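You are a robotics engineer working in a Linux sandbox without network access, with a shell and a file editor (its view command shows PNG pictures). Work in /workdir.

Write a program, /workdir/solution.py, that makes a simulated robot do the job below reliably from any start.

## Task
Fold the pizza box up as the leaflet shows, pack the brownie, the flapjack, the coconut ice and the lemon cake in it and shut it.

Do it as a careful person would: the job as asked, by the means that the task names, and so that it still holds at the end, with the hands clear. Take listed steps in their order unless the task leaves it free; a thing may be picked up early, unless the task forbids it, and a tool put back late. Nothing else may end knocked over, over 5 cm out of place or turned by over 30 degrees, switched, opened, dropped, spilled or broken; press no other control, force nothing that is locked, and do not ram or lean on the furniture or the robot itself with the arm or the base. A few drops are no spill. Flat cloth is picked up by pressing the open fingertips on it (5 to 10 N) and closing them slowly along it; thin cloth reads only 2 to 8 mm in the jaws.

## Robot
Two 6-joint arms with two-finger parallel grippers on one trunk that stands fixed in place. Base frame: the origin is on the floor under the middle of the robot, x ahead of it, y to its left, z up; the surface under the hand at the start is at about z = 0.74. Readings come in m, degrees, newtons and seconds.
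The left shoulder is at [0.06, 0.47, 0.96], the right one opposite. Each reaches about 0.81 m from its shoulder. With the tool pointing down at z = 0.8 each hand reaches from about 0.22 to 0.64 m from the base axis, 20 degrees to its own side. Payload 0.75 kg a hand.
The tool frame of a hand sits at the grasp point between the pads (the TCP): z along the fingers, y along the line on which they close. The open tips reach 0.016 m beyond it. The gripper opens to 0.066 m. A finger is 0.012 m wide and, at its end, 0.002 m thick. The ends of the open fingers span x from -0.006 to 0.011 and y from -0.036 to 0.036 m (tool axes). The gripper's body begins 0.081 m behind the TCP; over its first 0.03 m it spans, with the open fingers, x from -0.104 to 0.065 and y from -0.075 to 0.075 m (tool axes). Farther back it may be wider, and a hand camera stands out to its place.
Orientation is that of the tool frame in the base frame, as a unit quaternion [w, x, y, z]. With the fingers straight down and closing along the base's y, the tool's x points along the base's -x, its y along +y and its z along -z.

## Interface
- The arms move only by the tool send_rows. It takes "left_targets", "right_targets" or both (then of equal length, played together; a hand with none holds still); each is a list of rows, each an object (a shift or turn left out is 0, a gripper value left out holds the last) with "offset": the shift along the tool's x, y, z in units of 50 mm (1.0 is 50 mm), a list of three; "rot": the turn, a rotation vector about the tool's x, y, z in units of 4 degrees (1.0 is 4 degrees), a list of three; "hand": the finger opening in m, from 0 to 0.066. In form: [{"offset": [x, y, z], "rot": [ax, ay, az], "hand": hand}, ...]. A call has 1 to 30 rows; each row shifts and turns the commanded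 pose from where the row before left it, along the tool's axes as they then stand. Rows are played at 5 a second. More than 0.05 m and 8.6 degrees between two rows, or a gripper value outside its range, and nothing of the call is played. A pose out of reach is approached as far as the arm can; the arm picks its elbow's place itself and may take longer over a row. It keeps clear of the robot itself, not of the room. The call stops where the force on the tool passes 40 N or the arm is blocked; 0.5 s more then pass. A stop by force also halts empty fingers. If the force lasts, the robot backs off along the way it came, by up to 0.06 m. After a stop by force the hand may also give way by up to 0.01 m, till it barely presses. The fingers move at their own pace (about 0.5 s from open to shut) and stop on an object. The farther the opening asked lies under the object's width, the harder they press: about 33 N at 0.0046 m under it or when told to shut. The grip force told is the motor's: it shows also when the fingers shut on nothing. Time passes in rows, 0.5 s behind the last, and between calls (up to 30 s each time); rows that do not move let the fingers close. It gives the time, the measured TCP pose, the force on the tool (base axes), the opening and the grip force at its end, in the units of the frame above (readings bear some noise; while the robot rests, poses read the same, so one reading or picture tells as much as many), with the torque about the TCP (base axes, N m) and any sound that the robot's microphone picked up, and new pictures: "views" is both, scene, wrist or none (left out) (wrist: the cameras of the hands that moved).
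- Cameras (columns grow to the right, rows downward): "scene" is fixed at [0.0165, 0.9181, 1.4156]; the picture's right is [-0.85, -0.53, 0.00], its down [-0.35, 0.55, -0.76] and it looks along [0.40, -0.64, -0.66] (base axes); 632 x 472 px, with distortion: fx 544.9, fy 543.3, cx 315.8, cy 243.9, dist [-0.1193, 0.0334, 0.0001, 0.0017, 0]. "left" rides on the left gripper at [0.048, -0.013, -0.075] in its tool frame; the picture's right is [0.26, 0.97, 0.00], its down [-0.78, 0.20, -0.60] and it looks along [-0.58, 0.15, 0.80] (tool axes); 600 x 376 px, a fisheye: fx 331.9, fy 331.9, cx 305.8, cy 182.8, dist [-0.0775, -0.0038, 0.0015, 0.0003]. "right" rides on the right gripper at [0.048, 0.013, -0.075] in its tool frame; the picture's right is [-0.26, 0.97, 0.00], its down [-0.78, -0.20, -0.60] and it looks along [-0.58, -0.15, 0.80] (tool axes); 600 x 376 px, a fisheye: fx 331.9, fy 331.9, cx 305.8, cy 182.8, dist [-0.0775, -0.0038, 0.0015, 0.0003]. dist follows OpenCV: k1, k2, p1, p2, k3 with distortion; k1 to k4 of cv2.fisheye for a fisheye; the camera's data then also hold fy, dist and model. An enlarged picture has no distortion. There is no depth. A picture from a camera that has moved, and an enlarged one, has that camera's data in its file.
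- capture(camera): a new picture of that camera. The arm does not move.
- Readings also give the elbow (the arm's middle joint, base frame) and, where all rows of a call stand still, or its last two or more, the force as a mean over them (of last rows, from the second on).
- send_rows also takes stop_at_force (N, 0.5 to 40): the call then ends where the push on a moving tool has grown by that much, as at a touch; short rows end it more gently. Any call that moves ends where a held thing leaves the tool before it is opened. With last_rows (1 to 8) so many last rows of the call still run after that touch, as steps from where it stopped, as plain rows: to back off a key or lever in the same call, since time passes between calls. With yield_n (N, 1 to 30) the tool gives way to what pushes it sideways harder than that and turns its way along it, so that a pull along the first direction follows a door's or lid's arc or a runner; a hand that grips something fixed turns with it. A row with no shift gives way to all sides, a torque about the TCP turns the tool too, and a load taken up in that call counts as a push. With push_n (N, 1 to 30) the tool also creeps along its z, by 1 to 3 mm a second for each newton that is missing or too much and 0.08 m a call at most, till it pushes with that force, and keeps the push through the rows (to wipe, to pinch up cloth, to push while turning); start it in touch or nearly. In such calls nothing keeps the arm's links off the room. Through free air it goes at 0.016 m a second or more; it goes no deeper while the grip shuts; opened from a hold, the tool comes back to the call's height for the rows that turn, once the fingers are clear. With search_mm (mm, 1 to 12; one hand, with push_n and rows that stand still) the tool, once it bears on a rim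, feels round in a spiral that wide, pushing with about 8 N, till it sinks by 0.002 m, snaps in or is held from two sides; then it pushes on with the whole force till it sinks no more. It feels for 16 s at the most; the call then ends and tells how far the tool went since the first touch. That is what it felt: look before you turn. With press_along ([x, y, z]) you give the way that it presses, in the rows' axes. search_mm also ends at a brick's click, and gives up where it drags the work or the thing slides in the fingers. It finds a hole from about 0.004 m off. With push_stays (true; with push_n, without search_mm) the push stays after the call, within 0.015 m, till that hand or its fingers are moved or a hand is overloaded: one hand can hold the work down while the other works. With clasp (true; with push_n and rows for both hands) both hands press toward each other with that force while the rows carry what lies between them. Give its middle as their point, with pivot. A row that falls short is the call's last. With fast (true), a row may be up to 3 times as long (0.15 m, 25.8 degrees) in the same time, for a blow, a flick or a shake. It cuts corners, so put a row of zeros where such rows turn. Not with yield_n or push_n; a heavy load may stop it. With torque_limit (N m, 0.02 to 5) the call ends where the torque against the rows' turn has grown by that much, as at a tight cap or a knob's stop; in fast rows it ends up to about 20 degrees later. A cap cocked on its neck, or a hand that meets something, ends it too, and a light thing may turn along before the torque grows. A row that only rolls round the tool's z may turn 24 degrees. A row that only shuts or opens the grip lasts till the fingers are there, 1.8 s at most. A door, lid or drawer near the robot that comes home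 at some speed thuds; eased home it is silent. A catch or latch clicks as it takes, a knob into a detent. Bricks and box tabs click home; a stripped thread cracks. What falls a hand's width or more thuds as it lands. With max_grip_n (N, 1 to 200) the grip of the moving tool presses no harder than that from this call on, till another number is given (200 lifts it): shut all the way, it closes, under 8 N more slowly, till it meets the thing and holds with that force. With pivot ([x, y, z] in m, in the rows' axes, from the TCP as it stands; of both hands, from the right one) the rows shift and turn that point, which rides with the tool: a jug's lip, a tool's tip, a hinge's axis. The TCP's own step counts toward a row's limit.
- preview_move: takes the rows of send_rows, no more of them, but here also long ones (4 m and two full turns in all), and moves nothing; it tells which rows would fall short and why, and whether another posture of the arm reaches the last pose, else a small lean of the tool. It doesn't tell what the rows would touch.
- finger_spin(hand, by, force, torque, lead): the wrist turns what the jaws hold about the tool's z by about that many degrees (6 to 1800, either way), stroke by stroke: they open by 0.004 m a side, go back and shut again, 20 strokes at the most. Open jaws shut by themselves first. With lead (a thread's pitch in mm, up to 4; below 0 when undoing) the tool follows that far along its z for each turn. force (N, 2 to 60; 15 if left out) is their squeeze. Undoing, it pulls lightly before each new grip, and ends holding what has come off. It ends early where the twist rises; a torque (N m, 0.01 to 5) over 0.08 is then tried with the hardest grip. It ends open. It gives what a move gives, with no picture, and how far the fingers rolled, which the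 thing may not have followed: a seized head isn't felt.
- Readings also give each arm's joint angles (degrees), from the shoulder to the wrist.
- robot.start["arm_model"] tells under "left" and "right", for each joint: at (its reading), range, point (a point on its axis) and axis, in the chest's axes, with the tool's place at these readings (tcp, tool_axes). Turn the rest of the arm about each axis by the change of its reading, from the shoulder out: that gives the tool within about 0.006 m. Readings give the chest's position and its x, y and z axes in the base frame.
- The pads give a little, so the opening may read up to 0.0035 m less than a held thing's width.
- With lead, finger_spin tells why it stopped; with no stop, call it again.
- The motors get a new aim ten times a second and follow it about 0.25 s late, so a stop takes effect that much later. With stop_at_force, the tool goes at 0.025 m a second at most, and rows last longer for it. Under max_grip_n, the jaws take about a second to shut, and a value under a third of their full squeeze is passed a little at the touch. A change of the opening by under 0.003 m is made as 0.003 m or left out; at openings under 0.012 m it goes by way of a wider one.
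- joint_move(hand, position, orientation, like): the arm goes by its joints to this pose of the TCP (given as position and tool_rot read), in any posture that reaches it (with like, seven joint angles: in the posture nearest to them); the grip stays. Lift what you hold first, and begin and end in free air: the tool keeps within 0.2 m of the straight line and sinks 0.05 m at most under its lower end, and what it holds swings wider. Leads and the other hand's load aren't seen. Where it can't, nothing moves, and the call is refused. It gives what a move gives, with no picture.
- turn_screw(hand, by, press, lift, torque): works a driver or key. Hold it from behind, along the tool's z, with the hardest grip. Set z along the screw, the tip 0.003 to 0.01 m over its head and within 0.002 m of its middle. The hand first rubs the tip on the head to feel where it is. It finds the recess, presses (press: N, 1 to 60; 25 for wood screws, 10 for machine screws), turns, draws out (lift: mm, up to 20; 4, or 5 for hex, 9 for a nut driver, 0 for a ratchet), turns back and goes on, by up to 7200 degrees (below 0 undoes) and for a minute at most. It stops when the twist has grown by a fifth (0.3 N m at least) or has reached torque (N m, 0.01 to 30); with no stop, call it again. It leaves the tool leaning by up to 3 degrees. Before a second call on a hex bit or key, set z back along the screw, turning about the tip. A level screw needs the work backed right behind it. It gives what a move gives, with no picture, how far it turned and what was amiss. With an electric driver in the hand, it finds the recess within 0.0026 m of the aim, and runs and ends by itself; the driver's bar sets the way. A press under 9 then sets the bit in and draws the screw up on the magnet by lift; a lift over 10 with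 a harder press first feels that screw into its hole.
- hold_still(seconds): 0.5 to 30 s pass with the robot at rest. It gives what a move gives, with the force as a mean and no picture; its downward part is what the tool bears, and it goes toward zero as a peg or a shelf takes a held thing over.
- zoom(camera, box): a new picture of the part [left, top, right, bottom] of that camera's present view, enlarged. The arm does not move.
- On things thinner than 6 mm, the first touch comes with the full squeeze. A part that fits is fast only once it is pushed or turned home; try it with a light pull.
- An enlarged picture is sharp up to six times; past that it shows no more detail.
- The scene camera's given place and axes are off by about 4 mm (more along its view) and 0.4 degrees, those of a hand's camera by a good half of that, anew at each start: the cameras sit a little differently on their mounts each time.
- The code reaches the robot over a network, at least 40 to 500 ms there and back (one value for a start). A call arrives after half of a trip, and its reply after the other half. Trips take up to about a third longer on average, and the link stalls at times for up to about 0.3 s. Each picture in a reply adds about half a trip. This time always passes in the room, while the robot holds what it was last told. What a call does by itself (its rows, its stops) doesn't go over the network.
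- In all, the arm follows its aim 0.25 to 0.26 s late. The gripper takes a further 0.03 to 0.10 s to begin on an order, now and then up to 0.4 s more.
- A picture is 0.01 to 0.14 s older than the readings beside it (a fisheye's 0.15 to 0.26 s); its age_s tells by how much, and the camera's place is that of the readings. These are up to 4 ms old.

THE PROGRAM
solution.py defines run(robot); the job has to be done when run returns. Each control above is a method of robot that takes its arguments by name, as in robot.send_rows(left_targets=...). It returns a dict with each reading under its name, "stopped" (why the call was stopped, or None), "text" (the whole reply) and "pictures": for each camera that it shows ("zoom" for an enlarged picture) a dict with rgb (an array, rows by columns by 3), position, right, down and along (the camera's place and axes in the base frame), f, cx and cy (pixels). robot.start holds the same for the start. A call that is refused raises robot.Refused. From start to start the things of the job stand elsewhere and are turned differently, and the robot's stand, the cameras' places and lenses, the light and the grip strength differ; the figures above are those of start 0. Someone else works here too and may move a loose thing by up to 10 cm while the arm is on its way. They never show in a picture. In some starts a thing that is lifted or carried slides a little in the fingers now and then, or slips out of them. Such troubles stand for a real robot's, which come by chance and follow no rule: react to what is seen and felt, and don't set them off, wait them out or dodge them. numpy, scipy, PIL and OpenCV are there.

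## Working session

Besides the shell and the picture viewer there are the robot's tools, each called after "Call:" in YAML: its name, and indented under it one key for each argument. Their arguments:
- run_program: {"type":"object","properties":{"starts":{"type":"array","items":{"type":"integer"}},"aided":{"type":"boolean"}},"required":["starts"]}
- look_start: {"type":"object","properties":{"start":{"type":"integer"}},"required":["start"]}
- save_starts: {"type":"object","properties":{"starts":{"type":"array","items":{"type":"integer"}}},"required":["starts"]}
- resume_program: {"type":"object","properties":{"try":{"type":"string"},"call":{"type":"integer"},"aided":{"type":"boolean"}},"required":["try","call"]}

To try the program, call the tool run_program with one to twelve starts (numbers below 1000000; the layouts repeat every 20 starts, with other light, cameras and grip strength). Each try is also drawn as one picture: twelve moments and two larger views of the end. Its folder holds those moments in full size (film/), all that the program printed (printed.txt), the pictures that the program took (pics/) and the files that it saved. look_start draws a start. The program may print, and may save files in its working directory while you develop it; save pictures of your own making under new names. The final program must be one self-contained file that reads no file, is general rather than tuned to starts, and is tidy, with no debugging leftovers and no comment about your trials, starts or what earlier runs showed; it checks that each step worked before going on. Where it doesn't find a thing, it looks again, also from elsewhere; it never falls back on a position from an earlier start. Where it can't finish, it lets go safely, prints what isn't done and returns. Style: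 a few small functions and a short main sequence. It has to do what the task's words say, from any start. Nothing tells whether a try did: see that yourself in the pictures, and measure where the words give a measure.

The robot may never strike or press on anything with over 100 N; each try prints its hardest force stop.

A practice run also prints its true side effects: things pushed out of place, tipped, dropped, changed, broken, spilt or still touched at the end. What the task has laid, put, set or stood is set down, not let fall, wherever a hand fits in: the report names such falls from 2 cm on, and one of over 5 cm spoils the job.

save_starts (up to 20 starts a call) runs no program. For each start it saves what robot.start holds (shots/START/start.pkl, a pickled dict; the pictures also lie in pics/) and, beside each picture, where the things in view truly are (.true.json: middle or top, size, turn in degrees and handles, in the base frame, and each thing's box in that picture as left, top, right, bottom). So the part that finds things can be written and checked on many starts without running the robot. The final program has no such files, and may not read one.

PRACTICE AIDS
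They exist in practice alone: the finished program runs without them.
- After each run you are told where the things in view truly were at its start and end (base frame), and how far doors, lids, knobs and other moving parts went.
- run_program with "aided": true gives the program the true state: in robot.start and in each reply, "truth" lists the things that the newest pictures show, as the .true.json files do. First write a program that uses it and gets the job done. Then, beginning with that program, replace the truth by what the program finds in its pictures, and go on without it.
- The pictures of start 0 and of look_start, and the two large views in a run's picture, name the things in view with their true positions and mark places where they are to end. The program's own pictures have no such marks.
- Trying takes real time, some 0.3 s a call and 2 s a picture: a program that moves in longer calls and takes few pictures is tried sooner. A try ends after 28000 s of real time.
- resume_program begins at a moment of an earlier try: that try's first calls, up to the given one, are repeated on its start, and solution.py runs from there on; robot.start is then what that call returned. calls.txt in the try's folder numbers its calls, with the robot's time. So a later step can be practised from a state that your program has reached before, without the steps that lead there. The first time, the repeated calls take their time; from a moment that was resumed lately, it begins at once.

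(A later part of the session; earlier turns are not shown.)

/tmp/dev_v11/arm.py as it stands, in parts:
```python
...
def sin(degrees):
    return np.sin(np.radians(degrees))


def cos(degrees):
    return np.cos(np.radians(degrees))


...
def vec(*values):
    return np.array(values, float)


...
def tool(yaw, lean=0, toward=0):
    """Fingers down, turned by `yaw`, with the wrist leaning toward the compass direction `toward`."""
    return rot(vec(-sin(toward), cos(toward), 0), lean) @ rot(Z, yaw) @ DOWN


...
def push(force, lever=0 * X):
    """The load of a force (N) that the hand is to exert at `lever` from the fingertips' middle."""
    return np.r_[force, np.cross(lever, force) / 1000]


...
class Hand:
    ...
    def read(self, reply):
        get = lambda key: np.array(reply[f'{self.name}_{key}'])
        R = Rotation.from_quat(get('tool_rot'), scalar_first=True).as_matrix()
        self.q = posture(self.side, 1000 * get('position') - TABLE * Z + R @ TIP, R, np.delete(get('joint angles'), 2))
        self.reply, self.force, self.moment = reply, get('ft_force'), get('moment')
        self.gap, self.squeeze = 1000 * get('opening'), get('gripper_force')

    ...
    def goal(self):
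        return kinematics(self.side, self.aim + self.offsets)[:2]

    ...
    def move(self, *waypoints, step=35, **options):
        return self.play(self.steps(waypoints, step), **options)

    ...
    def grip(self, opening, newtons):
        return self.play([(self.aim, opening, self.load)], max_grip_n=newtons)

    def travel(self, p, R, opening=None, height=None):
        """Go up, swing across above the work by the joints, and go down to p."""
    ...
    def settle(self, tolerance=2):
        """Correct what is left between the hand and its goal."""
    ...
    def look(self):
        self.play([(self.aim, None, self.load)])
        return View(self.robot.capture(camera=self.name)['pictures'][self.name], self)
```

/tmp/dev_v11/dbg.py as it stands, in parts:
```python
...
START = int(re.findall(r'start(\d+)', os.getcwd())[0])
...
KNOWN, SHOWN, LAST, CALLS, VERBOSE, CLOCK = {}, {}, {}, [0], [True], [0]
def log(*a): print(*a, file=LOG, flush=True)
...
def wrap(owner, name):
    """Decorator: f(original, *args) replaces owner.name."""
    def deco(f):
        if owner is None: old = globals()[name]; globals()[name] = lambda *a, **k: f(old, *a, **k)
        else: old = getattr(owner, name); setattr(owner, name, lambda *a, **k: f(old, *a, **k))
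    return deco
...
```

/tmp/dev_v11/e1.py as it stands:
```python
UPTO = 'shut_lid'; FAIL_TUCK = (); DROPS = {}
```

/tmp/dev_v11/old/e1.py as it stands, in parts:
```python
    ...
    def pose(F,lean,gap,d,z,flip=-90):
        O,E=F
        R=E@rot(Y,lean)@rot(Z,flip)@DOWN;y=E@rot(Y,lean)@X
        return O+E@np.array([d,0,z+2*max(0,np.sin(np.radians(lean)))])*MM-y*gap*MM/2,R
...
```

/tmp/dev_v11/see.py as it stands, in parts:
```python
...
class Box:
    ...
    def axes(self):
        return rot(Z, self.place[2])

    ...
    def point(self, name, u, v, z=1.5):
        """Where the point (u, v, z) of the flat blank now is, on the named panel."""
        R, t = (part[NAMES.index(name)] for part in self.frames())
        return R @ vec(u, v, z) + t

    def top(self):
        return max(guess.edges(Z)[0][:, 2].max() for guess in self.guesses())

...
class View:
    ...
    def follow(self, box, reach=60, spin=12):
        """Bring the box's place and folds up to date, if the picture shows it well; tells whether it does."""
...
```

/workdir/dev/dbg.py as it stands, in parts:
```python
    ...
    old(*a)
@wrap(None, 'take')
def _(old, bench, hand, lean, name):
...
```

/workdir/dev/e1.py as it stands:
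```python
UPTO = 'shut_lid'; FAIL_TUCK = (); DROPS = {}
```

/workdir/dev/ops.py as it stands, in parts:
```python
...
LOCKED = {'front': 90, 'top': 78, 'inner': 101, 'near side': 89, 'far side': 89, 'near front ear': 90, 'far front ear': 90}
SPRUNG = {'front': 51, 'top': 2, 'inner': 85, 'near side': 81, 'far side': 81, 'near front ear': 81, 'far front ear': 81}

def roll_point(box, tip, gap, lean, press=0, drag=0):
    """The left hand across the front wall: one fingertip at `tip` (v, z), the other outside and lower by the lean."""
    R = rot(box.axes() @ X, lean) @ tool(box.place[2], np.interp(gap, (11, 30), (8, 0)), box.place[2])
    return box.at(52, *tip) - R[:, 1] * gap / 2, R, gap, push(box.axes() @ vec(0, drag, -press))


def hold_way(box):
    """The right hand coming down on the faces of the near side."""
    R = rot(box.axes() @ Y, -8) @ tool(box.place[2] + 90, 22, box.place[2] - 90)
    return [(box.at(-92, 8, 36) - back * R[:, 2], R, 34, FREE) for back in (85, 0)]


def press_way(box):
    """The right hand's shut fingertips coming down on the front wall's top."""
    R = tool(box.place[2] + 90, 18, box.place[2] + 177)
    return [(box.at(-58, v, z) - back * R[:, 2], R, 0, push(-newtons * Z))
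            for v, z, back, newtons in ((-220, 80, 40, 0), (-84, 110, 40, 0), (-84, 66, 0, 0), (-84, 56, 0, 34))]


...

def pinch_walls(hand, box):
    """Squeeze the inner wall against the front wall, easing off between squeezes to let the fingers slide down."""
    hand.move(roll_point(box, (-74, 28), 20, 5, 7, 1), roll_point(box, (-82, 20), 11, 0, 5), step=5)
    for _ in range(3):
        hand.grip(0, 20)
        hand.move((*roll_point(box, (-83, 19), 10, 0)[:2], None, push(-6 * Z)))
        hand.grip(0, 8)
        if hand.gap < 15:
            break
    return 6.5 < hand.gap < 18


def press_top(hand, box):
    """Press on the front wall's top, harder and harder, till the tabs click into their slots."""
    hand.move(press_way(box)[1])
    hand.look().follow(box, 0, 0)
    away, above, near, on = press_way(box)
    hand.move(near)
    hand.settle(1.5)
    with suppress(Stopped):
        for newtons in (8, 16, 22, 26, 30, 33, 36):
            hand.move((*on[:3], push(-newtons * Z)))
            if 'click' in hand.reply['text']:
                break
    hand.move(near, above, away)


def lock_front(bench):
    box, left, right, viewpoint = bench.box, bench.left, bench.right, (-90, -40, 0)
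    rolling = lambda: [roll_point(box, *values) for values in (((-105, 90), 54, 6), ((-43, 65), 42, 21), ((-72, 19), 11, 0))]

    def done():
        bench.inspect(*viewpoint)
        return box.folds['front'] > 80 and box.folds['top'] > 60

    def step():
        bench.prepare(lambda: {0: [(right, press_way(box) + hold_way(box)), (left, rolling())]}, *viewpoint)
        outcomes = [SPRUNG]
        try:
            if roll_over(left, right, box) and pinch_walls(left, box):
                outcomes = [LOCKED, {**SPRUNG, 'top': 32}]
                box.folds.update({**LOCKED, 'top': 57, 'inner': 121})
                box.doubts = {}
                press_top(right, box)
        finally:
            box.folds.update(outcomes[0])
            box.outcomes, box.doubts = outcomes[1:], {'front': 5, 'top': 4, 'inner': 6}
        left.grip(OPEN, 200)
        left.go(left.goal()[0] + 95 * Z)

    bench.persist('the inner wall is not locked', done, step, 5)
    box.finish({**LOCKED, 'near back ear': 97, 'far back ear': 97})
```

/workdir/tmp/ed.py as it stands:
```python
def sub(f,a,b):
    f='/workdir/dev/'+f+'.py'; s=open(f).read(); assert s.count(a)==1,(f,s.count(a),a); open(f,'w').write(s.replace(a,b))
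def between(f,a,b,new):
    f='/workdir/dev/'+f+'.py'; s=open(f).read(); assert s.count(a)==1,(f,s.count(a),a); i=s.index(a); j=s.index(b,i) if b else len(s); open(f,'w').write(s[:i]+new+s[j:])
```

```bash
cd /workdir; cut -c1-150 runs/073_start174/log.txt | sed -n 14,60p; echo; for t in 070_start127 070_start122 070_start103 069_start106 069_start115 070_start132 071_start151; do echo "== $t"; awk '/^--- lock_front/,/^--- fold_lid/' runs/$t/log.txt | grep -E "seen|UNSEEN|STOP|HEARD|carry" | cut -c1-110; done
```

```text
l#555 @274,101,125 e1,-1,-1 F-1,0,0 M5,2 a1,-2 g66.0/0
  seen 556 [334,170,23] e2,-1,1 n206,11 F=47 T=9(-9) I=76(+9) NS=83 nf=81 nb=97(-5) FS=77 ff=79 fb=97
  room 16 34 
l#557 @438,66,117 e-1,4,-1 F-2,3,0 M-2,2 a2,1 g54.0/0
l#558 @438,66,106 e1,2,-2 F0,-1,1 M6,7 a1,0 g54.0/0
r#559 @360,-60,118 e-4,4,3 F-2,-2,1 M-2,7 a4,-2 g0.0/23
r#560 @249,139,36 e-1,3,3 F-1,-5,1 M-2,2 a1,-2 g34.0/0
r#561 @249,139,36 e1,6,4 F-1,-1,1 M2,-1 a6,-5 g2.2/15 [335,171,23]
l#562 @425,97,49 e0,1,3 F-1,1,7 M9,11 a3,-2 g54.3/1 I=97 F=65 ff=103 nf=84
l#563 @417,114,53 e-2,1,-1 F4,-5,0 M2,-1 a2,-1 g45.7/1 F=70 FS=80 NS=82 [333,173,24]
l#564 @409,133,57 e-1,3,-1 F5,-6,-1 M1,0 a4,4 g43.0/1 I=91 F=88 ff=89 nf=89 [327,179,27 tilt1]
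l#565 @411,128,34 e0,3,8 F-2,0,9 M17,13 a2,2 g33.8/7 I=105 T=11 [329,177,26]
l#566 @407,136,57 e2,5,-3 F-3,3,0 M-6,1 a5,0 g40.9/2 FS=82 NS=86 [327,183,29 tilt6]
  STOP 567 stopped in row 7 (left hand): the held thing left the tool; the commanded pose is now the 
l#569 @410,131,34 e0,1,1 F-1,-1,10 M22,15 a2,0 g31.0/2 I=114 T=16 NS=84 [325,179,27]
l#569 @410,131,34 e0,1,1 F-1,-1,10 M22,15 a2,0 g31.0/2
r#570 @249,139,36 e-7,9,4 F-1,0,-1 M4,1 a7,-7 g33.6/0 T=18 FS=84
r#571 @246,119,114 e-6,7,13 F1,5,0 M1,3 a10,-7 g33.6/0 I=116
l#572 @413,123,20 e2,2,10 F-1,2,13 M22,20 a3,-5 g25.0/13 I=118 T=28 NS=85 [330,174,26]
l#573 @413,123,20 e3,1,10 F-1,0,8 M8,14 a-6,-7 g23.1/15 T=31 FS=86
l#574 @414,122,19 e4,-1,8 F-3,4,15 M11,16 a-8,-5 g18.3/14 I=124 T=35 F=90
l#575 @414,122,19 e4,-1,6 F-1,1,11 M9,11 a-7,-5 g16.9/6 T=40 NS=87
l#576 @414,122,19 e4,-2,5 F-1,1,10 M0,5 a-10,-5 g13.3/14 T=46
l#577 @414,122,19 e5,-3,4 F0,0,7 M-14,9 a-9,-6 g10.9/15 T=51
l#578 @414,122,19 e5,-3,3 F1,-2,7 M-4,6 a-9,-5 g10.6/8 I=122 T=54 FS=88 [330,175,25]
r#579 @300,77,148 e-5,5,10 F-1,-5,-1 M1,2 a10,-5 g0.0/22
r#580 @300,77,148 e-5,5,10 F-1,-5,0 M6,3 a7,-5 g0.0/22
  seen 581 [330,175,25] e2,-2,1 n108,0 F=90 T=55 I=121 NS=88 nf=90 nb=97(-4) FS=88 ff=90 fb=97
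r#582 @317,72,66 e-5,7,9 F0,1,1 M-4,5 a9,-4 g0.0/22 T=56
r#583 @317,72,66 e-2,3,2 F2,5,-1 M-1,6 a6,-5 g0.0/22
r#584 @317,72,66 e-1,2,1 F1,6,-1 M-2,3 a6,-7 g0.0/22
r#585 @317,72,66 e0,0,0 F2,5,-1 M-4,4 a7,-7 g0.0/22
r#586 @317,72,56 e0,-3,-1 F-3,-3,14 M-2,0 a3,-4 g0.0/22 T=58
r#587 @317,72,56 e0,-3,-1 F-2,-1,18 M8,-6 a7,-5 g0.0/22 I=120 T=60
r#588 @317,72,56 e0,-3,-1 F0,-2,22 M3,-13 a6,-6 g0.0/22
r#589 @317,72,56 e0,-3,-1 F-2,-3,25 M12,-15 a6,-4 g0.0/22 I=117 T=62
r#590 @317,72,56 e0,-2,-2 F-1,2,30 M0,-14 a7,-5 g0.0/22 I=112 T=67
  HEARD 591 ['heard: click, click']
r#591 @317,72,56 e0,-2,-3 F-1,3,32 M20,-11 a10,-5 g0.0/22 I=101 T=80 NS=89 [329,175,26] heard: click, click
r#592 @365,-55,118 e-1,-2,2 F0,3,-1 M0,2 a11,-5 g0.0/22 [328,176,26]
l#593 @414,122,19 e2,0,-4 F0,0,1 M1,-3 a1,1 g65.5/0 T=78
l#594 @414,122,114 e3,0,2 F0,0,-2 M-7,-1 a2,-2 g65.5/0
r#595 @280,-410,210 e-1,6,2 F3,0,0 M1,-3 a10,-6 g66.0/0
l#596 @269,98,125 e1,0,1 F2,-2,0 M2,2 a-4,1 g65.5/0
l#597 @269,98,125 e0,2,1 F1,-3,-1 M2,6 a-3,1 g65.5/0
  seen 598 [328,176,26] e1,0,0 n205,7 F=90 T=78 I=101 NS=89 nf=90 nb=97(-4) FS=89 ff=90 fb=97
CKPT lock_front 598 t944

== 070_start127
  seen 591 [330,190,3] e7,0,0 n154,0 F=56 T=2 I=75(+4) NS=74 nf=81 nb=96 FS=75 ff=81 fb=97
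  carry 320,160,32
  seen 601 [321,166,31] e7,-1,0 n120,0 F=54 T=2 I=75(+4) NS=74 nf=81 nb=96 FS=82 ff=82 fb=97
  seen 624 [320,176,33] e5,-6,0 n115,0 F=90 T=59 I=120 NS=88 nf=90 nb=96 FS=88 ff=90 fb=97
  seen 640 [316,181,33] e6,-1,0 n117,1 F=57 T=32 I=78(+8) NS=82 nf=83 nb=96 FS=82 ff=83 fb=97
  seen 661 [305,202,37] e5,-1,0 n147,10 F=56 T=32(-30) I=76(+9) NS=81 nf=82 nb=96 FS=82 ff=82 fb=97
  seen 682 [314,221,44] e5,0,-1 n136,11 F=56 T=33(-31) I=76(+10) NS=81 nf=82 nb=96 FS=82 ff=82 fb=97
  carry 320,160,32
  seen 692 [318,161,32] e5,0,0 n115,0 F=56 T=33(-31) I=76(+10) NS=81 nf=82 nb=96 FS=82 ff=82 fb=97
  seen 713 [305,183,37] e5,-1,-1 n139,7 F=56 T=32(-30) I=76(+10) NS=81 nf=82 nb=96 FS=82 ff=82 fb=97
  seen 733 [303,191,40] e5,-6,0 n119,0 F=90 T=60 I=120 NS=88 nf=90 nb=96 FS=88 ff=90 fb=96
  HEARD 743 ['heard: click, click']
  seen 750 [303,191,40] e5,-2,0 n200,2 F=90 T=79 I=100 NS=89 nf=90 nb=96 FS=89 ff=90 fb=96
== 070_start122
  seen 548 [367,239,-8] e9,-7,0 n220,0 F=54 T=2 I=70(+4) NS=77 nf=81 nb=97(+4) FS=75 ff=80 fb=98
  carry 340,174,32
  seen 558 [329,177,32] e8,-7,0 n163,0 F=53 T=2 I=70 NS=82(-4) nf=82 nb=97(+4) FS=75 ff=80 fb=98
  seen 579 [306,194,37] e8,-7,0 n124,0 F=54 T=1 I=83 NS=82 nf=82 nb=97(+4) FS=78 ff=80 fb=98
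  seen 604 [299,195,42] e12,-6,-1 n116,0 F=90 T=51(+6) I=122 NS=88 nf=90 nb=98 FS=88 ff=90 fb=97
  HEARD 612 ['heard: click, click']
  seen 619 [299,195,42] e6,-7,0 n182,0 F=90 T=78 I=101 NS=89 nf=90 nb=98 FS=89 ff=90 fb=97
== 070_start103
  seen 526 [358,238,-10] e2,2,0 n236,0 F=54 T=2 I=80(+4) NS=80 nf=82 nb=97(-13) FS=77 ff=81 fb=98
  carry 360,174,16
  seen 536 [354,168,15] e2,1,1 n210,16 F=53 T=2 I=80(+4) NS=84(-5) nf=83 nb=97(-13) FS=77 ff=81 fb=98
  STOP 551 stopped in row 3 (left hand): the held thing left the tool; the commanded pose is now the 
  seen 560 [349,192,21] e2,1,1 n191,11 F=54 T=1 I=84 NS=83 nf=83 nb=97(-13) FS=79 ff=81 fb=98
  carry 360,174,16
  seen 570 [354,173,16] e2,1,1 n217,16 F=52 T=1 I=84 NS=84(-4) nf=83 nb=97(-13) FS=79 ff=81 fb=98
  seen 595 [351,183,18] e1,0,1 n121,0 F=90 T=54 I=121 NS=88 nf=90 nb=97(-13) FS=88 ff=90 fb=98
  HEARD 604 ['heard: click, click']
  seen 611 [350,184,18] e1,2,1 n188,16 F=90 T=78 I=101 NS=89 nf=90 nb=97(-13) FS=89 ff=90 fb=98
== 069_start106
  seen 522 [362,247,-2] e2,-3,0 n245,0 F=50 T=1 I=78(+5) NS=81 nf=81 nb=97(+7) FS=75 ff=79 fb=97
  carry 340,160,32
  seen 532 [337,163,32] e2,-2,0 n205,1 F=49 I=78(+4) NS=87(-8) nf=85 nb=97(+7) FS=75 ff=79 fb=97
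  seen 553 [319,187,36] e1,-3,0 n217,0 F=51 T=1 I=83 NS=83 nf=82 nb=97(+7) FS=79 ff=80 fb=97
  STOP 564 stopped in row 7 (left hand): the held thing left the tool; the commanded pose is now the 
  seen 575 [312,187,37] e1,-2,0 n114,0 F=90 T=50(+7) I=122 NS=88 nf=90 nb=97(+7) FS=87 ff=90 fb=97
  HEARD 584 ['heard: click, click']
  seen 591 [310,189,38] e0,-2,-1 n206,1 F=90 T=78 I=101 NS=89 nf=90 nb=97(+7) FS=89 ff=90 fb=97
== 069_start115
  seen 557 [354,299,-8] e9,-1,0 n204,0 F=52 I=81(+4) NS=79 nf=80 nb=97 FS=78 ff=80 fb=97
  carry 340,160,24
  seen 567 [324,158,24] e10,-1,0 n189,0 F=50 I=81(+4) NS=83(-4) nf=82 nb=97 FS=78 ff=80 fb=97
  STOP 582 stopped in row 3 (left hand): the held thing left the tool; the commanded pose is now the 
  seen 591 [308,183,29] e9,-2,0 n183,1 F=52 T=1 I=82 NS=83 nf=82 nb=96 FS=82 ff=81 fb=97
  seen 614 [306,189,30] e8,-2,0 n128,0 F=90 T=58 I=120 NS=88 nf=90 nb=96 FS=88 ff=90 fb=97
  HEARD 623 ['heard: click, click']
  seen 630 [306,189,30] e7,0,0 n190,0 F=90 T=78 I=101 NS=89 nf=90 nb=96 FS=89 ff=90 fb=97
== 070_start132
  seen 531 [400,266,-2] e3,-1,1 n182,9 F=49 T=7(-7) I=76(+26) NS=77 nf=80 nb=97(-8) FS=77 ff=80 fb=97
  carry 340,174,24
  seen 541 [331,172,24] e1,-2,0 n146,9 F=47 T=7(-7) I=76(+26) NS=82 nf=80 nb=97(-8) FS=77 ff=80 fb=97
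  STOP 552 stopped in row 7 (left hand): the held thing left the tool; the commanded pose is now the 
  seen 563 [326,178,25] e2,-4,0 n96,0 F=90 T=55 I=121 NS=88 nf=90 nb=97(-8) FS=88 ff=90 fb=97
  seen 581 [325,181,26] e2,0,0 n148,4 F=53 T=35(-4) I=82 NS=86(-6) nf=84 nb=97(-8) FS=86 ff=84 fb=97
  STOP 593 stopped in row 1 (left hand): the held thing left the tool; the commanded pose is now the 
  seen 604 [319,185,28] e2,-4,1 n90,0 F=90 T=60(-4) I=119 NS=88 nf=90 nb=96(-7) FS=88 ff=90 fb=97
  HEARD 610 ['heard: click, click']
  seen 617 [319,185,28] e0,0,1 n189,5 F=90 T=78 I=101 NS=89 nf=90 nb=96(-7) FS=89 ff=90 fb=97
== 071_start151
  seen 538 [348,212,-1] e-3,-2,0 n232,7 F=45 T=10(-10) I=76(+28) NS=78 nf=81 nb=97 FS=78 ff=80 fb=97
  carry 340,174,24
  seen 548 [339,171,23] e-1,0,0 n171,8 F=44 T=10(-10) I=76(+28) NS=82 nf=81 nb=97 FS=78 ff=80 fb=97
  seen 569 [323,195,27] e-1,-1,0 n170,0 F=50 T=11(-4) I=93(+6) NS=82 nf=81 nb=97 FS=80 ff=81 fb=97
  seen 590 [309,213,32] e-2,-1,0 n153,0 F=51 T=11(-4) I=93(+5) NS=81 nf=81 nb=97 FS=80 ff=81 fb=97
  STOP 602 stopped in row 1 (left hand): the held thing left the tool; the commanded pose is now the 
  seen 616 [305,220,33] e-3,-4,0 n106,0 F=90 T=59 I=120 NS=88 nf=90 nb=97 FS=88 ff=90 fb=97
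  HEARD 627 ['heard: click, click']
  seen 634 [304,220,33] e-3,0,1 n202,1 F=90 T=80 I=99 NS=89 nf=90 nb=97 FS=89 ff=90 fb=97
```

```bash
cd /workdir && sel(){ echo "== $1"; awk '/^--- lock_front/,/^--- fold_lid/' runs/$1/log.txt | awk -v a=$2 -v b=$3 'match($0,/^[lr]#[0-9]+/){n=substr($0,3,RLENGTH-2)+0; if(n>=a&&n<=b) print}' | sed -E 's/ M\S+ a\S+//' | cut -c1-120; }; sel 070_start127 625 657; sel 070_start122 563 575; sel 070_start103 541 556; sel 069_start106 537 549; sel 069_start115 572 587; sel 070_start132 564 577
```

```text
== 070_start127
r#625 @322,68,66 e4,0,-3 F0,0,1 g0.0/19
r#626 @322,68,66 e1,-1,0 F3,4,-1 g0.0/20
r#627 @322,68,56 e-1,-3,-3 F-1,-3,14 g0.0/19
r#628 @322,68,56 e-1,-3,-3 F-1,-4,18 g0.0/19 T=60 I=120
r#629 @322,68,56 e-1,-3,-3 F0,-3,26 g0.0/19
r#630 @322,68,56 e-1,-3,-3 F0,-1,28 g0.0/19
r#631 @322,68,56 e-1,-3,-3 F-2,-2,28 g0.0/19
r#632 @322,68,56 e-1,-3,-3 F-2,-2,31 g0.0/18
r#633 @322,68,56 e-1,-2,-3 F0,-2,37 g0.0/19 T=62 I=118
r#634 @384,-52,118 e2,0,-1 F3,3,-1 g0.0/19 [319,176,33]
l#635 @410,129,19 e0,3,-4 F-1,0,1 g65.9/0 F=62 T=32 ff=85 I=79 FS=84 nf=85 NS=84 [320,176,33]
l#636 @410,129,114 e0,3,0 F1,0,-2 g65.9/0 F=57 ff=83 FS=82 nf=83 NS=82 [316,181,33]
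r#637 @280,-410,210 e1,2,0 F2,0,1 g65.5/0
l#638 @271,88,125 e-2,0,-2 F1,-3,0 g65.9/0
l#639 @271,88,125 e-2,1,-2 F2,-2,-1 g65.9/0
l#641 @428,113,110 e-1,7,-2 F-3,2,-1 g54.0/0
l#642 @428,113,106 e-1,4,-2 F-1,1,1 g54.0/0
r#643 @384,-42,118 e3,1,-3 F-2,-2,0 g0.0/20
r#644 @241,136,36 e6,1,-3 F-1,-6,1 g33.6/0
r#645 @241,136,36 e6,4,-3 F-1,-2,1 g2.3/14 I=77 [323,186,33]
l#646 @421,124,58 e-1,3,-2 F-3,4,2 g50.9/0 nf=84
l#647 @412,139,58 e0,1,-1 F5,-6,0 g46.5/0 F=68 ff=85 I=75 [318,189,34]
l#648 @400,156,57 e0,1,3 F5,-5,2 g43.9/1 F=91 ff=94 nf=94 [316,190,35]
l#649 @403,151,34 e5,-5,20 F1,0,20 g32.5/6 F=80 T=27 ff=88 I=80 nf=88 [315,191,35]
l#650 @398,159,57 e1,-1,3 F-1,-1,6 g40.7/1 F=91 T=32 ff=94 I=73 nf=94 [313,192,36]
l#651 @401,155,34 e5,-6,20 F2,-2,18 g32.3/4 F=80 T=28 ff=88 I=79 nf=88
l#652 @396,163,57 e2,-1,3 F0,-2,5 g42.8/1 F=91 ff=94 nf=94 [312,193,36]
l#653 @399,158,34 e6,-6,20 F1,-3,20 g31.2/0 F=81 ff=88 nf=88 [311,194,37]
r#654 @241,136,36 e3,5,-3 F-1,-3,1 g33.6/0
r#655 @239,118,114 e4,0,0 F2,6,0 g33.6/0 T=30
l#656 @399,158,34 e-1,1,4 F1,-1,3 g65.9/0 F=86 T=33 I=83 [306,200,37]
l#657 @399,158,129 e-1,1,-3 F0,0,-2 g65.9/0 F=56 ff=82 I=76 nf=82 [305,202,37]
== 070_start122
r#563 @255,128,36 e1,-1,-4 F-1,-4,1 g2.1/14 [324,174,32]
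l#564 @435,111,58 e3,1,0 F1,-2,3 g50.8/0 nf=85 F=67 I=97 ff=91
l#565 @425,126,58 e1,1,0 F4,-7,-1 g45.8/0 nf=86 F=74 I=95 ff=98 [323,175,32]
l#566 @415,144,57 e2,2,0 F5,-7,-1 g43.4/2 nf=89 F=86 I=86 [315,181,35]
l#567 @417,139,34 e2,3,26 F-5,5,29 g38.1/12 F=82 I=92 ff=94 FS=76
l#568 @412,147,57 e2,4,-1 F-3,3,1 g42.3/1 F=90 ff=90 FS=79 [314,183,36 tilt2]
l#569 @415,142,34 e2,3,11 F-1,0,11 g34.7/10 T=6 I=106 FS=81 [316,180,35]
l#570 @410,151,57 e2,4,-2 F-3,3,0 g40.6/1 NS=85 T=3 I=104 [312,186,38 tilt4]
l#571 @413,146,34 e2,6,9 F-2,2,13 g33.9/9 NS=82 T=7 I=108 [312,184,36]
r#572 @255,128,36 e-5,3,-4 F1,1,0 g33.6/0 I=112 [313,183,36]
r#573 @253,110,114 e-2,-2,-1 F2,5,0 g33.6/0 I=114 FS=83
l#574 @413,146,34 e4,3,6 F0,0,3 g65.5/0 F=86 T=3 I=108
l#575 @413,146,129 e4,3,0 F0,0,-1 g65.5/0 nf=82 F=54 T=1 I=83 ff=80 FS=78 [306,194,37]
== 070_start103
r#541 @266,152,36 e2,-1,1 F1,-1,4 g2.0/14 NS=82 [357,167,14]
l#542 @434,86,58 e-2,-3,1 F0,0,1 g50.7/0 F=65 I=98 ff=84
l#543 @429,103,58 e-1,-1,0 F5,-7,0 g45.9/1 nf=86 F=74 I=96 ff=94 [356,169,15]
l#544 @424,123,57 e1,0,0 F5,-6,-1 g43.2/2 nf=90 F=90 I=84 ff=96 [351,175,18]
l#545 @425,118,34 e2,1,22 F-4,4,22 g37.1/13 F=85 I=98 FS=79 ff=88 [351,175,19]
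l#546 @422,127,57 e1,3,-2 F-3,2,0 g41.5/1 NS=84 F=90 [349,179,21 tilt3]
l#547 @424,122,34 e2,5,10 F0,2,11 g34.3/11 NS=81 T=7 I=108 FS=81 [350,178,20]
l#548 @421,131,57 e1,4,0 F-2,0,0 g41.1/2 NS=86 T=3 B=-2 [347,183,23 tilt6]
l#549 @423,125,34 e3,6,7 F0,1,11 g34.3/12 NS=82 T=8 I=111 B=-0 [347,181,22]
r#550 @266,152,36 e-2,-1,0 F-1,-1,1 g34.3/0 I=114
r#554 @259,136,114 e0,0,0 F-2,-5,0 g34.3/0 I=116 FS=83 [349,183,20]
r#554 @259,136,114 e0,0,0 F-2,-5,0 g34.3/0
l#555 @426,129,40 e0,0,1 F-1,0,0 g66.0/0 F=85 T=3 I=109
l#556 @426,129,135 e-3,2,0 F0,0,-1 g66.0/0 nf=83 F=54 T=1 I=84 FS=79 ff=81 [349,192,21]
== 069_start106
r#537 @256,119,36 e0,2,1 F-2,-3,1 g1.9/30 NS=82 nf=81
l#538 @436,103,58 e2,0,3 F3,-4,0 g50.9/0 ff=86 F=64 I=97 nf=84 [337,164,32]
l#539 @427,118,58 e1,0,1 F5,-6,1 g45.4/1 ff=97 F=73 nf=86
l#540 @416,135,57 e2,0,0 F5,-6,1 g42.7/1 ff=100 F=84 I=91 nf=88 [328,170,36]
l#541 @419,131,34 e2,1,22 F-6,4,24 g38.4/14 FS=79 ff=107 F=89 I=95 [334,166,34]
l#542 @414,139,57 e3,1,-4 F2,-2,0 g42.0/1 ff=89 [328,170,36 tilt1]
l#543 @417,134,34 e2,3,10 F-2,2,16 g35.3/13 FS=81 T=7 I=107 nf=90 [329,169,35]
l#544 @412,142,57 e2,3,-4 F-2,3,-1 g40.8/2 T=3 NS=85 [325,174,37 tilt4]
l#545 @415,137,34 e3,4,7 F0,1,11 g33.1/10 T=9 I=112 NS=82 [326,171,37]
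r#546 @256,119,36 e-5,3,1 F0,0,1 g33.6/0 FS=83 I=114 [326,171,36]
r#547 @254,102,114 e-1,-1,2 F2,5,-1 g33.6/0 I=115
l#548 @415,137,34 e4,3,7 F1,0,1 g65.8/0 F=85 T=3 I=109 [327,175,35]
l#549 @415,137,129 e2,4,-2 F-1,0,-1 g65.8/0 FS=79 ff=80 F=51 T=1 I=83 nf=82 [319,187,36]
== 069_start115
r#572 @247,127,36 e0,1,-1 F0,-4,2 g2.4/14 NS=82
l#573 @422,86,58 e-3,3,-1 F-2,4,1 g50.8/0 F=68 ff=90 I=99 nf=85
l#574 @415,102,58 e-2,0,1 F3,-6,-1 g46.4/0 F=72 ff=85 I=96 [322,159,25]
l#575 @407,121,57 e-1,1,4 F3,-6,0 g43.2/1 F=90 ff=90 I=82 nf=90 [318,163,26]
l#576 @409,116,34 e0,3,22 F-4,4,21 g34.4/12 F=87 I=96 [318,164,27]
l#577 @405,125,57 e0,3,-1 F-1,1,-1 g41.2/1 FS=81 F=90 NS=83 [316,168,29 tilt3]
l#578 @407,120,34 e0,5,10 F-1,2,14 g34.0/8 T=7 I=108 NS=82 [316,167,28]
l#579 @404,128,57 e0,3,-1 F-2,2,0 g42.8/2 T=2 I=100 NS=84 [313,170,30 tilt4]
l#580 @406,123,34 e0,6,8 F0,0,10 g34.0/12 T=8 I=111 NS=82 [313,169,29]
r#581 @247,127,36 e-4,4,-1 F-1,1,1 g34.0/0 FS=82 I=113
r#585 @242,110,114 e-1,-1,-2 F1,4,-2 g34.0/0 I=115 [314,172,28]
r#585 @242,110,114 e-1,-1,-2 F1,4,-2 g34.0/0
l#586 @406,127,42 e0,0,0 F0,0,1 g65.6/0 F=84 ff=89 T=3 I=108 nf=89 [313,172,28]
l#587 @406,127,137 e-1,1,-1 F0,1,-2 g65.6/0 F=52 ff=81 T=1 I=82 nf=82 [308,183,29]
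== 070_start132
r#564 @311,73,66 e-4,3,3 F-1,0,1 g0.0/17 T=57 I=121
r#565 @311,73,66 e-2,2,3 F0,2,0 g0.0/18
r#566 @311,73,66 e-1,0,-1 F2,5,-1 g0.0/17
r#567 @311,73,66 e-1,-2,-1 F0,1,-1 g0.0/17
r#568 @311,73,56 e-1,-2,0 F-2,-4,14 g0.0/17 T=60
r#569 @311,73,56 e-1,-2,-1 F-2,-2,20 g0.0/16 FS=88 I=119
r#570 @311,73,56 e-1,-2,-1 F-2,-1,26 g0.0/17 T=62
r#571 @311,73,56 e-1,-2,-1 F-1,0,26 g0.0/17 T=66 I=114
r#572 @311,73,56 e-1,-2,-1 F-2,-1,28 g0.0/17 T=68 I=112
r#573 @311,73,56 e-1,-2,-1 F0,2,30 g0.0/17 T=70 I=110
r#574 @311,73,56 e-1,-1,-2 F0,2,31 g0.0/18 T=74 I=106 NS=89
r#575 @358,-54,118 e0,-1,0 F2,3,-1 g0.0/18 T=70 I=110
l#576 @410,124,19 e4,-4,2 F1,0,0 g65.9/0 F=87 T=44 I=99
l#577 @410,124,114 e1,1,0 F0,0,-1 g65.9/0 FS=86 ff=84 F=53 T=35 nf=84 I=82 NS=86 [325,181,26]
```

```bash
cd /workdir && grep -h HEARD runs/06[5-9]_start*/log.txt runs/07*_start*/log.txt | sed -E 's/.*\[//' | sort | uniq -c; python3 - <<'E'
import glob,re
# press_top: force at click, place error at the look
for f in sorted(glob.glob('runs/069_start*/log.txt')+glob.glob('runs/07[0-2]*_start*/log.txt')):
    s=open(f).read()
    if '--- lock_front' not in s: continue
    g=re.findall(r'cal place \[(.*)\]',s); g=[float(x) for x in g[0].split()]
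    s=s.split('--- lock_front')[1].split('--- fold_lid')[0]
    out=''
    for m in re.finditer(r'seen \d+ \[(\S+)\] e(\S+) n\S+ F=90 T=([456]\d)\S* .*\n((?:(?:r#|  HEARD|  STOP).*\n)+)',s):
        R=re.findall(r'r#\d+ @\S+,56 e(\S+) F\S+?,\S+?,(\d+) (.*)',m[4])
        e=[float(x) for x in m[2].split(',')]; import math; y=math.radians(float(m[1].split(',')[2]))
        ev=-(e[0]-g[0])*math.sin(y)+(e[1]-g[1])*math.cos(y)
        if R: out+=f' | T{m[3]} ev{ev:+.0f} n{len(R)} F{R[-1][1]} e{R[-1][0]} {"click" if "click" in m[4] else "NONE"}'
    print(f[5:17],out)
E
```

```text
     60 'heard: click, click']
069_start100  | T53 ev-2 n6 F28 e-1,1,1 click
069_start101  | T59 ev-1 n6 F32 e-2,-1,-3 click
069_start104  | T55 ev+1 n7 F32 e-1,0,-3 click
069_start106  | T50 ev-1 n5 F27 e1,0,0 click
069_start108  | T51 ev-1 n5 F31 e-2,-1,-1 click
069_start109  | T50 ev-1 n6 F32 e-2,0,-2 click
069_start111  | T60 ev-0 n6 F31 e-1,0,-1 click
069_start112  | T47 ev-1 n6 F33 e-1,0,-1 click
069_start114  | T45 ev-1 n7 F31 e-2,0,1 click
069_start115  | T58 ev-0 n5 F29 e0,-1,-1 click
070_start103  | T54 ev-2 n5 F26 e-2,0,-1 click
070_start118  | T60 ev-0 n5 F29 e-1,-1,-1 click
070_start122  | T51 ev-2 n5 F29 e-1,1,1 click
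070_start125  | T60 ev+1 n6 F36 e-2,-3,-1 click
070_start127  | T59 ev-2 n7 F37 e-1,-2,-3 NONE | T60 ev-2 n7 F32 e-1,-2,-5 click
070_start130  | T55 ev-1 n6 F29 e0,-1,-1 click
070_start132  | T55 ev-1 n7 F31 e-1,-1,-2 NONE | T60 ev-1 n5 F32 e-1,-2,-3 click
070_start133  | T59 ev-2 n6 F29 e0,-1,-3 click
070_start135  | T59 ev-0 n7 F36 e-1,-1,0 click
070_start136  | T57 ev-2 n6 F34 e-2,-1,0 click
070_start137  | T58 ev-1 n6 F33 e-2,-1,-3 click
070_start139  | T57 ev-1 n6 F30 e0,1,-1 click
071_start140  | T52 ev-3 n6 F35 e-1,0,1 click
071_start141  | T55 ev+0 n7 F33 e-2,-1,-2 click
071_start144  | T50 ev+1 n7 F33 e-2,0,-4 click
071_start145  | T51 ev-0 n6 F33 e1,3,3 click
071_start146  | T47 ev-0 n6 F31 e-1,1,-1 click
071_start147  | T56 ev-1 n7 F31 e-2,-3,-5 click
071_start148  | T49 ev+0 n4 F30 e0,2,3 click
071_start149  | T58 ev-0 n5 F29 e-1,-1,-2 click
071_start151  | T59 ev-1 n7 F33 e-3,0,-1 click
071_start154  | T50 ev-2 n6 F31 e-1,1,1 click
071_start156  | T60 ev+1 n5 F32 e-1,0,-1 click
071_start159  | T60 ev-0 n6 F37 e0,1,3 click
072_start160  | T48 ev-4 n7 F34 e0,1,0 click
072_start161  | T60 ev+0 n5 F33 e-1,0,-1 click
072_start162  | T51 ev-2 n6 F31 e-2,-2,2 click
072_start163  | T60 ev-2 n6 F29 e0,0,-3 click
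072_start165  | T59 ev+1 n5 F29 e-1,1,1 click
072_start166  | T55 ev-0 n6 F33 e0,1,3 click
072_start172  | T54 ev-2 n7 F35 e-1,0,-2 click
072_start174 
072_start175  | T58 ev+0 n7 F39 e1,-1,-1 click
072_start177  | T59 ev-1 n6 F31 e-2,2,0 click
072_start178  | T47 ev-1 n7 F32 e-2,-2,-5 click
072_start179  | T59 ev-1 n4 F31 e-1,0,2 click
```

```bash
cd /workdir/tmp && cat > e.py <<'E'
from ed import *
between('ops','def press_way(box):','def pinch_walls','''def press_way(box, shift=0):
    """The right hand's shut fingertips coming down on the front wall's top."""
    R = tool(box.place[2] + 90, 18, box.place[2] + 177)
    return [(box.at(-58, v + shift, z) - back * R[:, 2], R, 0, push(-newtons * Z))
            for v, z, back, newtons in ((-220, 80, 40, 0), (-84, 110, 40, 0), (-84, 66, 0, 0), (-84, 56, 0, 34))]


def roll_over(hand, other, box):
    """Stand the front wall up and push the inner wall down over the ears; tells whether it went down.

    The other hand keeps the box from sliding, but gives way a little under the push."""
    at = lambda *values: roll_point(box, *values)
    _, v, z = (box.point('inner', 0, -184) - box.at(0, 0)) @ box.axes()
    level = 57 if box.folds['top'] > 20 else 65
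    hand.travel(*at((v - 2, 108), 54, 4)[:3])
    other.travel(*press_way(box)[0][:3])
    other.move(press_way(box)[1], *hold_way(box))
    other.grip(0, 14)
    hand.move(at((v - 2, max(z, 66) + 8), 54, 6), at((min(v + 8, -76), max(z, 70) - 4), 54, 12),
              at((-76, level - 8), 54, 18, 1), step=12)
    hand.move(at((-62, level - 4), 46, 21, 1, 1), step=6, max_grip_n=14)
    for given, short in ((10, 7), (4, 9), (4, 14)):
        box.place = box.place + box.axes() @ vec(0, given, 0)
        hand.move(*[at((-53, level), 42, 21, 0, 3)] * 3, step=4)
        hand.move(at((-54, level - 13), 40, 18, 3, 3), at((-58, 43), 36, 14, 5, 3), at((-63, 37), 31, 10, 6, 1.5), step=4)
        if rolled := hand.pose()[0][2] < hand.goal()[0][2] + short:
            break
    else:
        hand.move(at((-53, 80), 42, 21))
    other.grip(34, 200)
    other.move(hold_way(box)[0])
    return rolled


''')
between('ops','def press_top(','def lock_front','''def press_home(hand, near, on):
    """Press harder and harder; tells whether the tabs click into their slots."""
    hand.move(near)
    hand.settle(1.5)
    for newtons in (8, 16, 22, 26, 30, 33, 36, 39):
        hand.move((*on[:3], push(-newtons * Z)))
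        if (clicked := 'click' in hand.reply['text']) or hand.force[2] > 35:
            break
    hand.move(near)
    return clicked


def press_top(hand, box):
    """Press the front wall's top down, a little farther in each time that it does not lock."""
    hand.move(press_way(box)[1])
    hand.look().follow(box, 0, 0)
    with suppress(Stopped):
        for shift in (0, 3, 5):
            if press_home(hand, *press_way(box, shift)[2:]):
                break
    hand.move(*press_way(box)[2::-1])


''')
sub('ops',"outcomes = [SPRUNG]","outcomes = [SPRUNG]" )
sub('ops',"SPRUNG = {'front': 51, 'top': 2, 'inner'","SPRUNG = {'front': 51, 'inner'")
sub('ops',"'the inner wall is not locked', done, step, 5","'the inner wall is not locked', done, step, 8")
sub('dbg','''@wrap(None, 'take')''','''@wrap(None, 'press_home')
def _(old, *a):
    SHOWN['presses'] = SHOWN.get('presses', 0) + 1
    if SHOWN['presses'] <= SKIP_PRESS.get(START, 0): log('  STOP injected at 0 N'); return False
    return old(*a)
@wrap(None, 'take')''')
E
python3 e.py; cd ..; sed -n '/^def lock_front/,$p' dev/ops.py; echo "UPTO = 'lock_front'; FAIL_TUCK = (); DROPS = {}; SKIP_PRESS = {180: 3, 183: 3, 186: 3, 187: 3, 194: 3, 184: 1, 188: 1, 191: 2}" > dev/e1.py; ./mk.sh dbg e1
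```

```text
def lock_front(bench):
    box, left, right, viewpoint = bench.box, bench.left, bench.right, (-90, -40, 0)
    rolling = lambda: [roll_point(box, *values) for values in (((-105, 90), 54, 6), ((-43, 65), 42, 21), ((-72, 19), 11, 0))]

    def done():
        bench.inspect(*viewpoint)
        return box.folds['front'] > 80 and box.folds['top'] > 60

    def step():
        bench.prepare(lambda: {0: [(right, press_way(box) + hold_way(box)), (left, rolling())]}, *viewpoint)
        outcomes = [SPRUNG]
        try:
            if roll_over(left, right, box) and pinch_walls(left, box):
                outcomes = [LOCKED, {**SPRUNG, 'top': 32}]
                box.folds.update({**LOCKED, 'top': 57, 'inner': 121})
                box.doubts = {}
                press_top(right, box)
        finally:
            box.folds.update(outcomes[0])
            box.outcomes, box.doubts = outcomes[1:], {'front': 5, 'top': 4, 'inner': 6}
        left.grip(OPEN, 200)
        left.go(left.goal()[0] + 95 * Z)

    bench.persist('the inner wall is not locked', done, step, 8)
    box.finish({**LOCKED, 'near back ear': 97, 'far back ear': 97})


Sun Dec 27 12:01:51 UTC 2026
```

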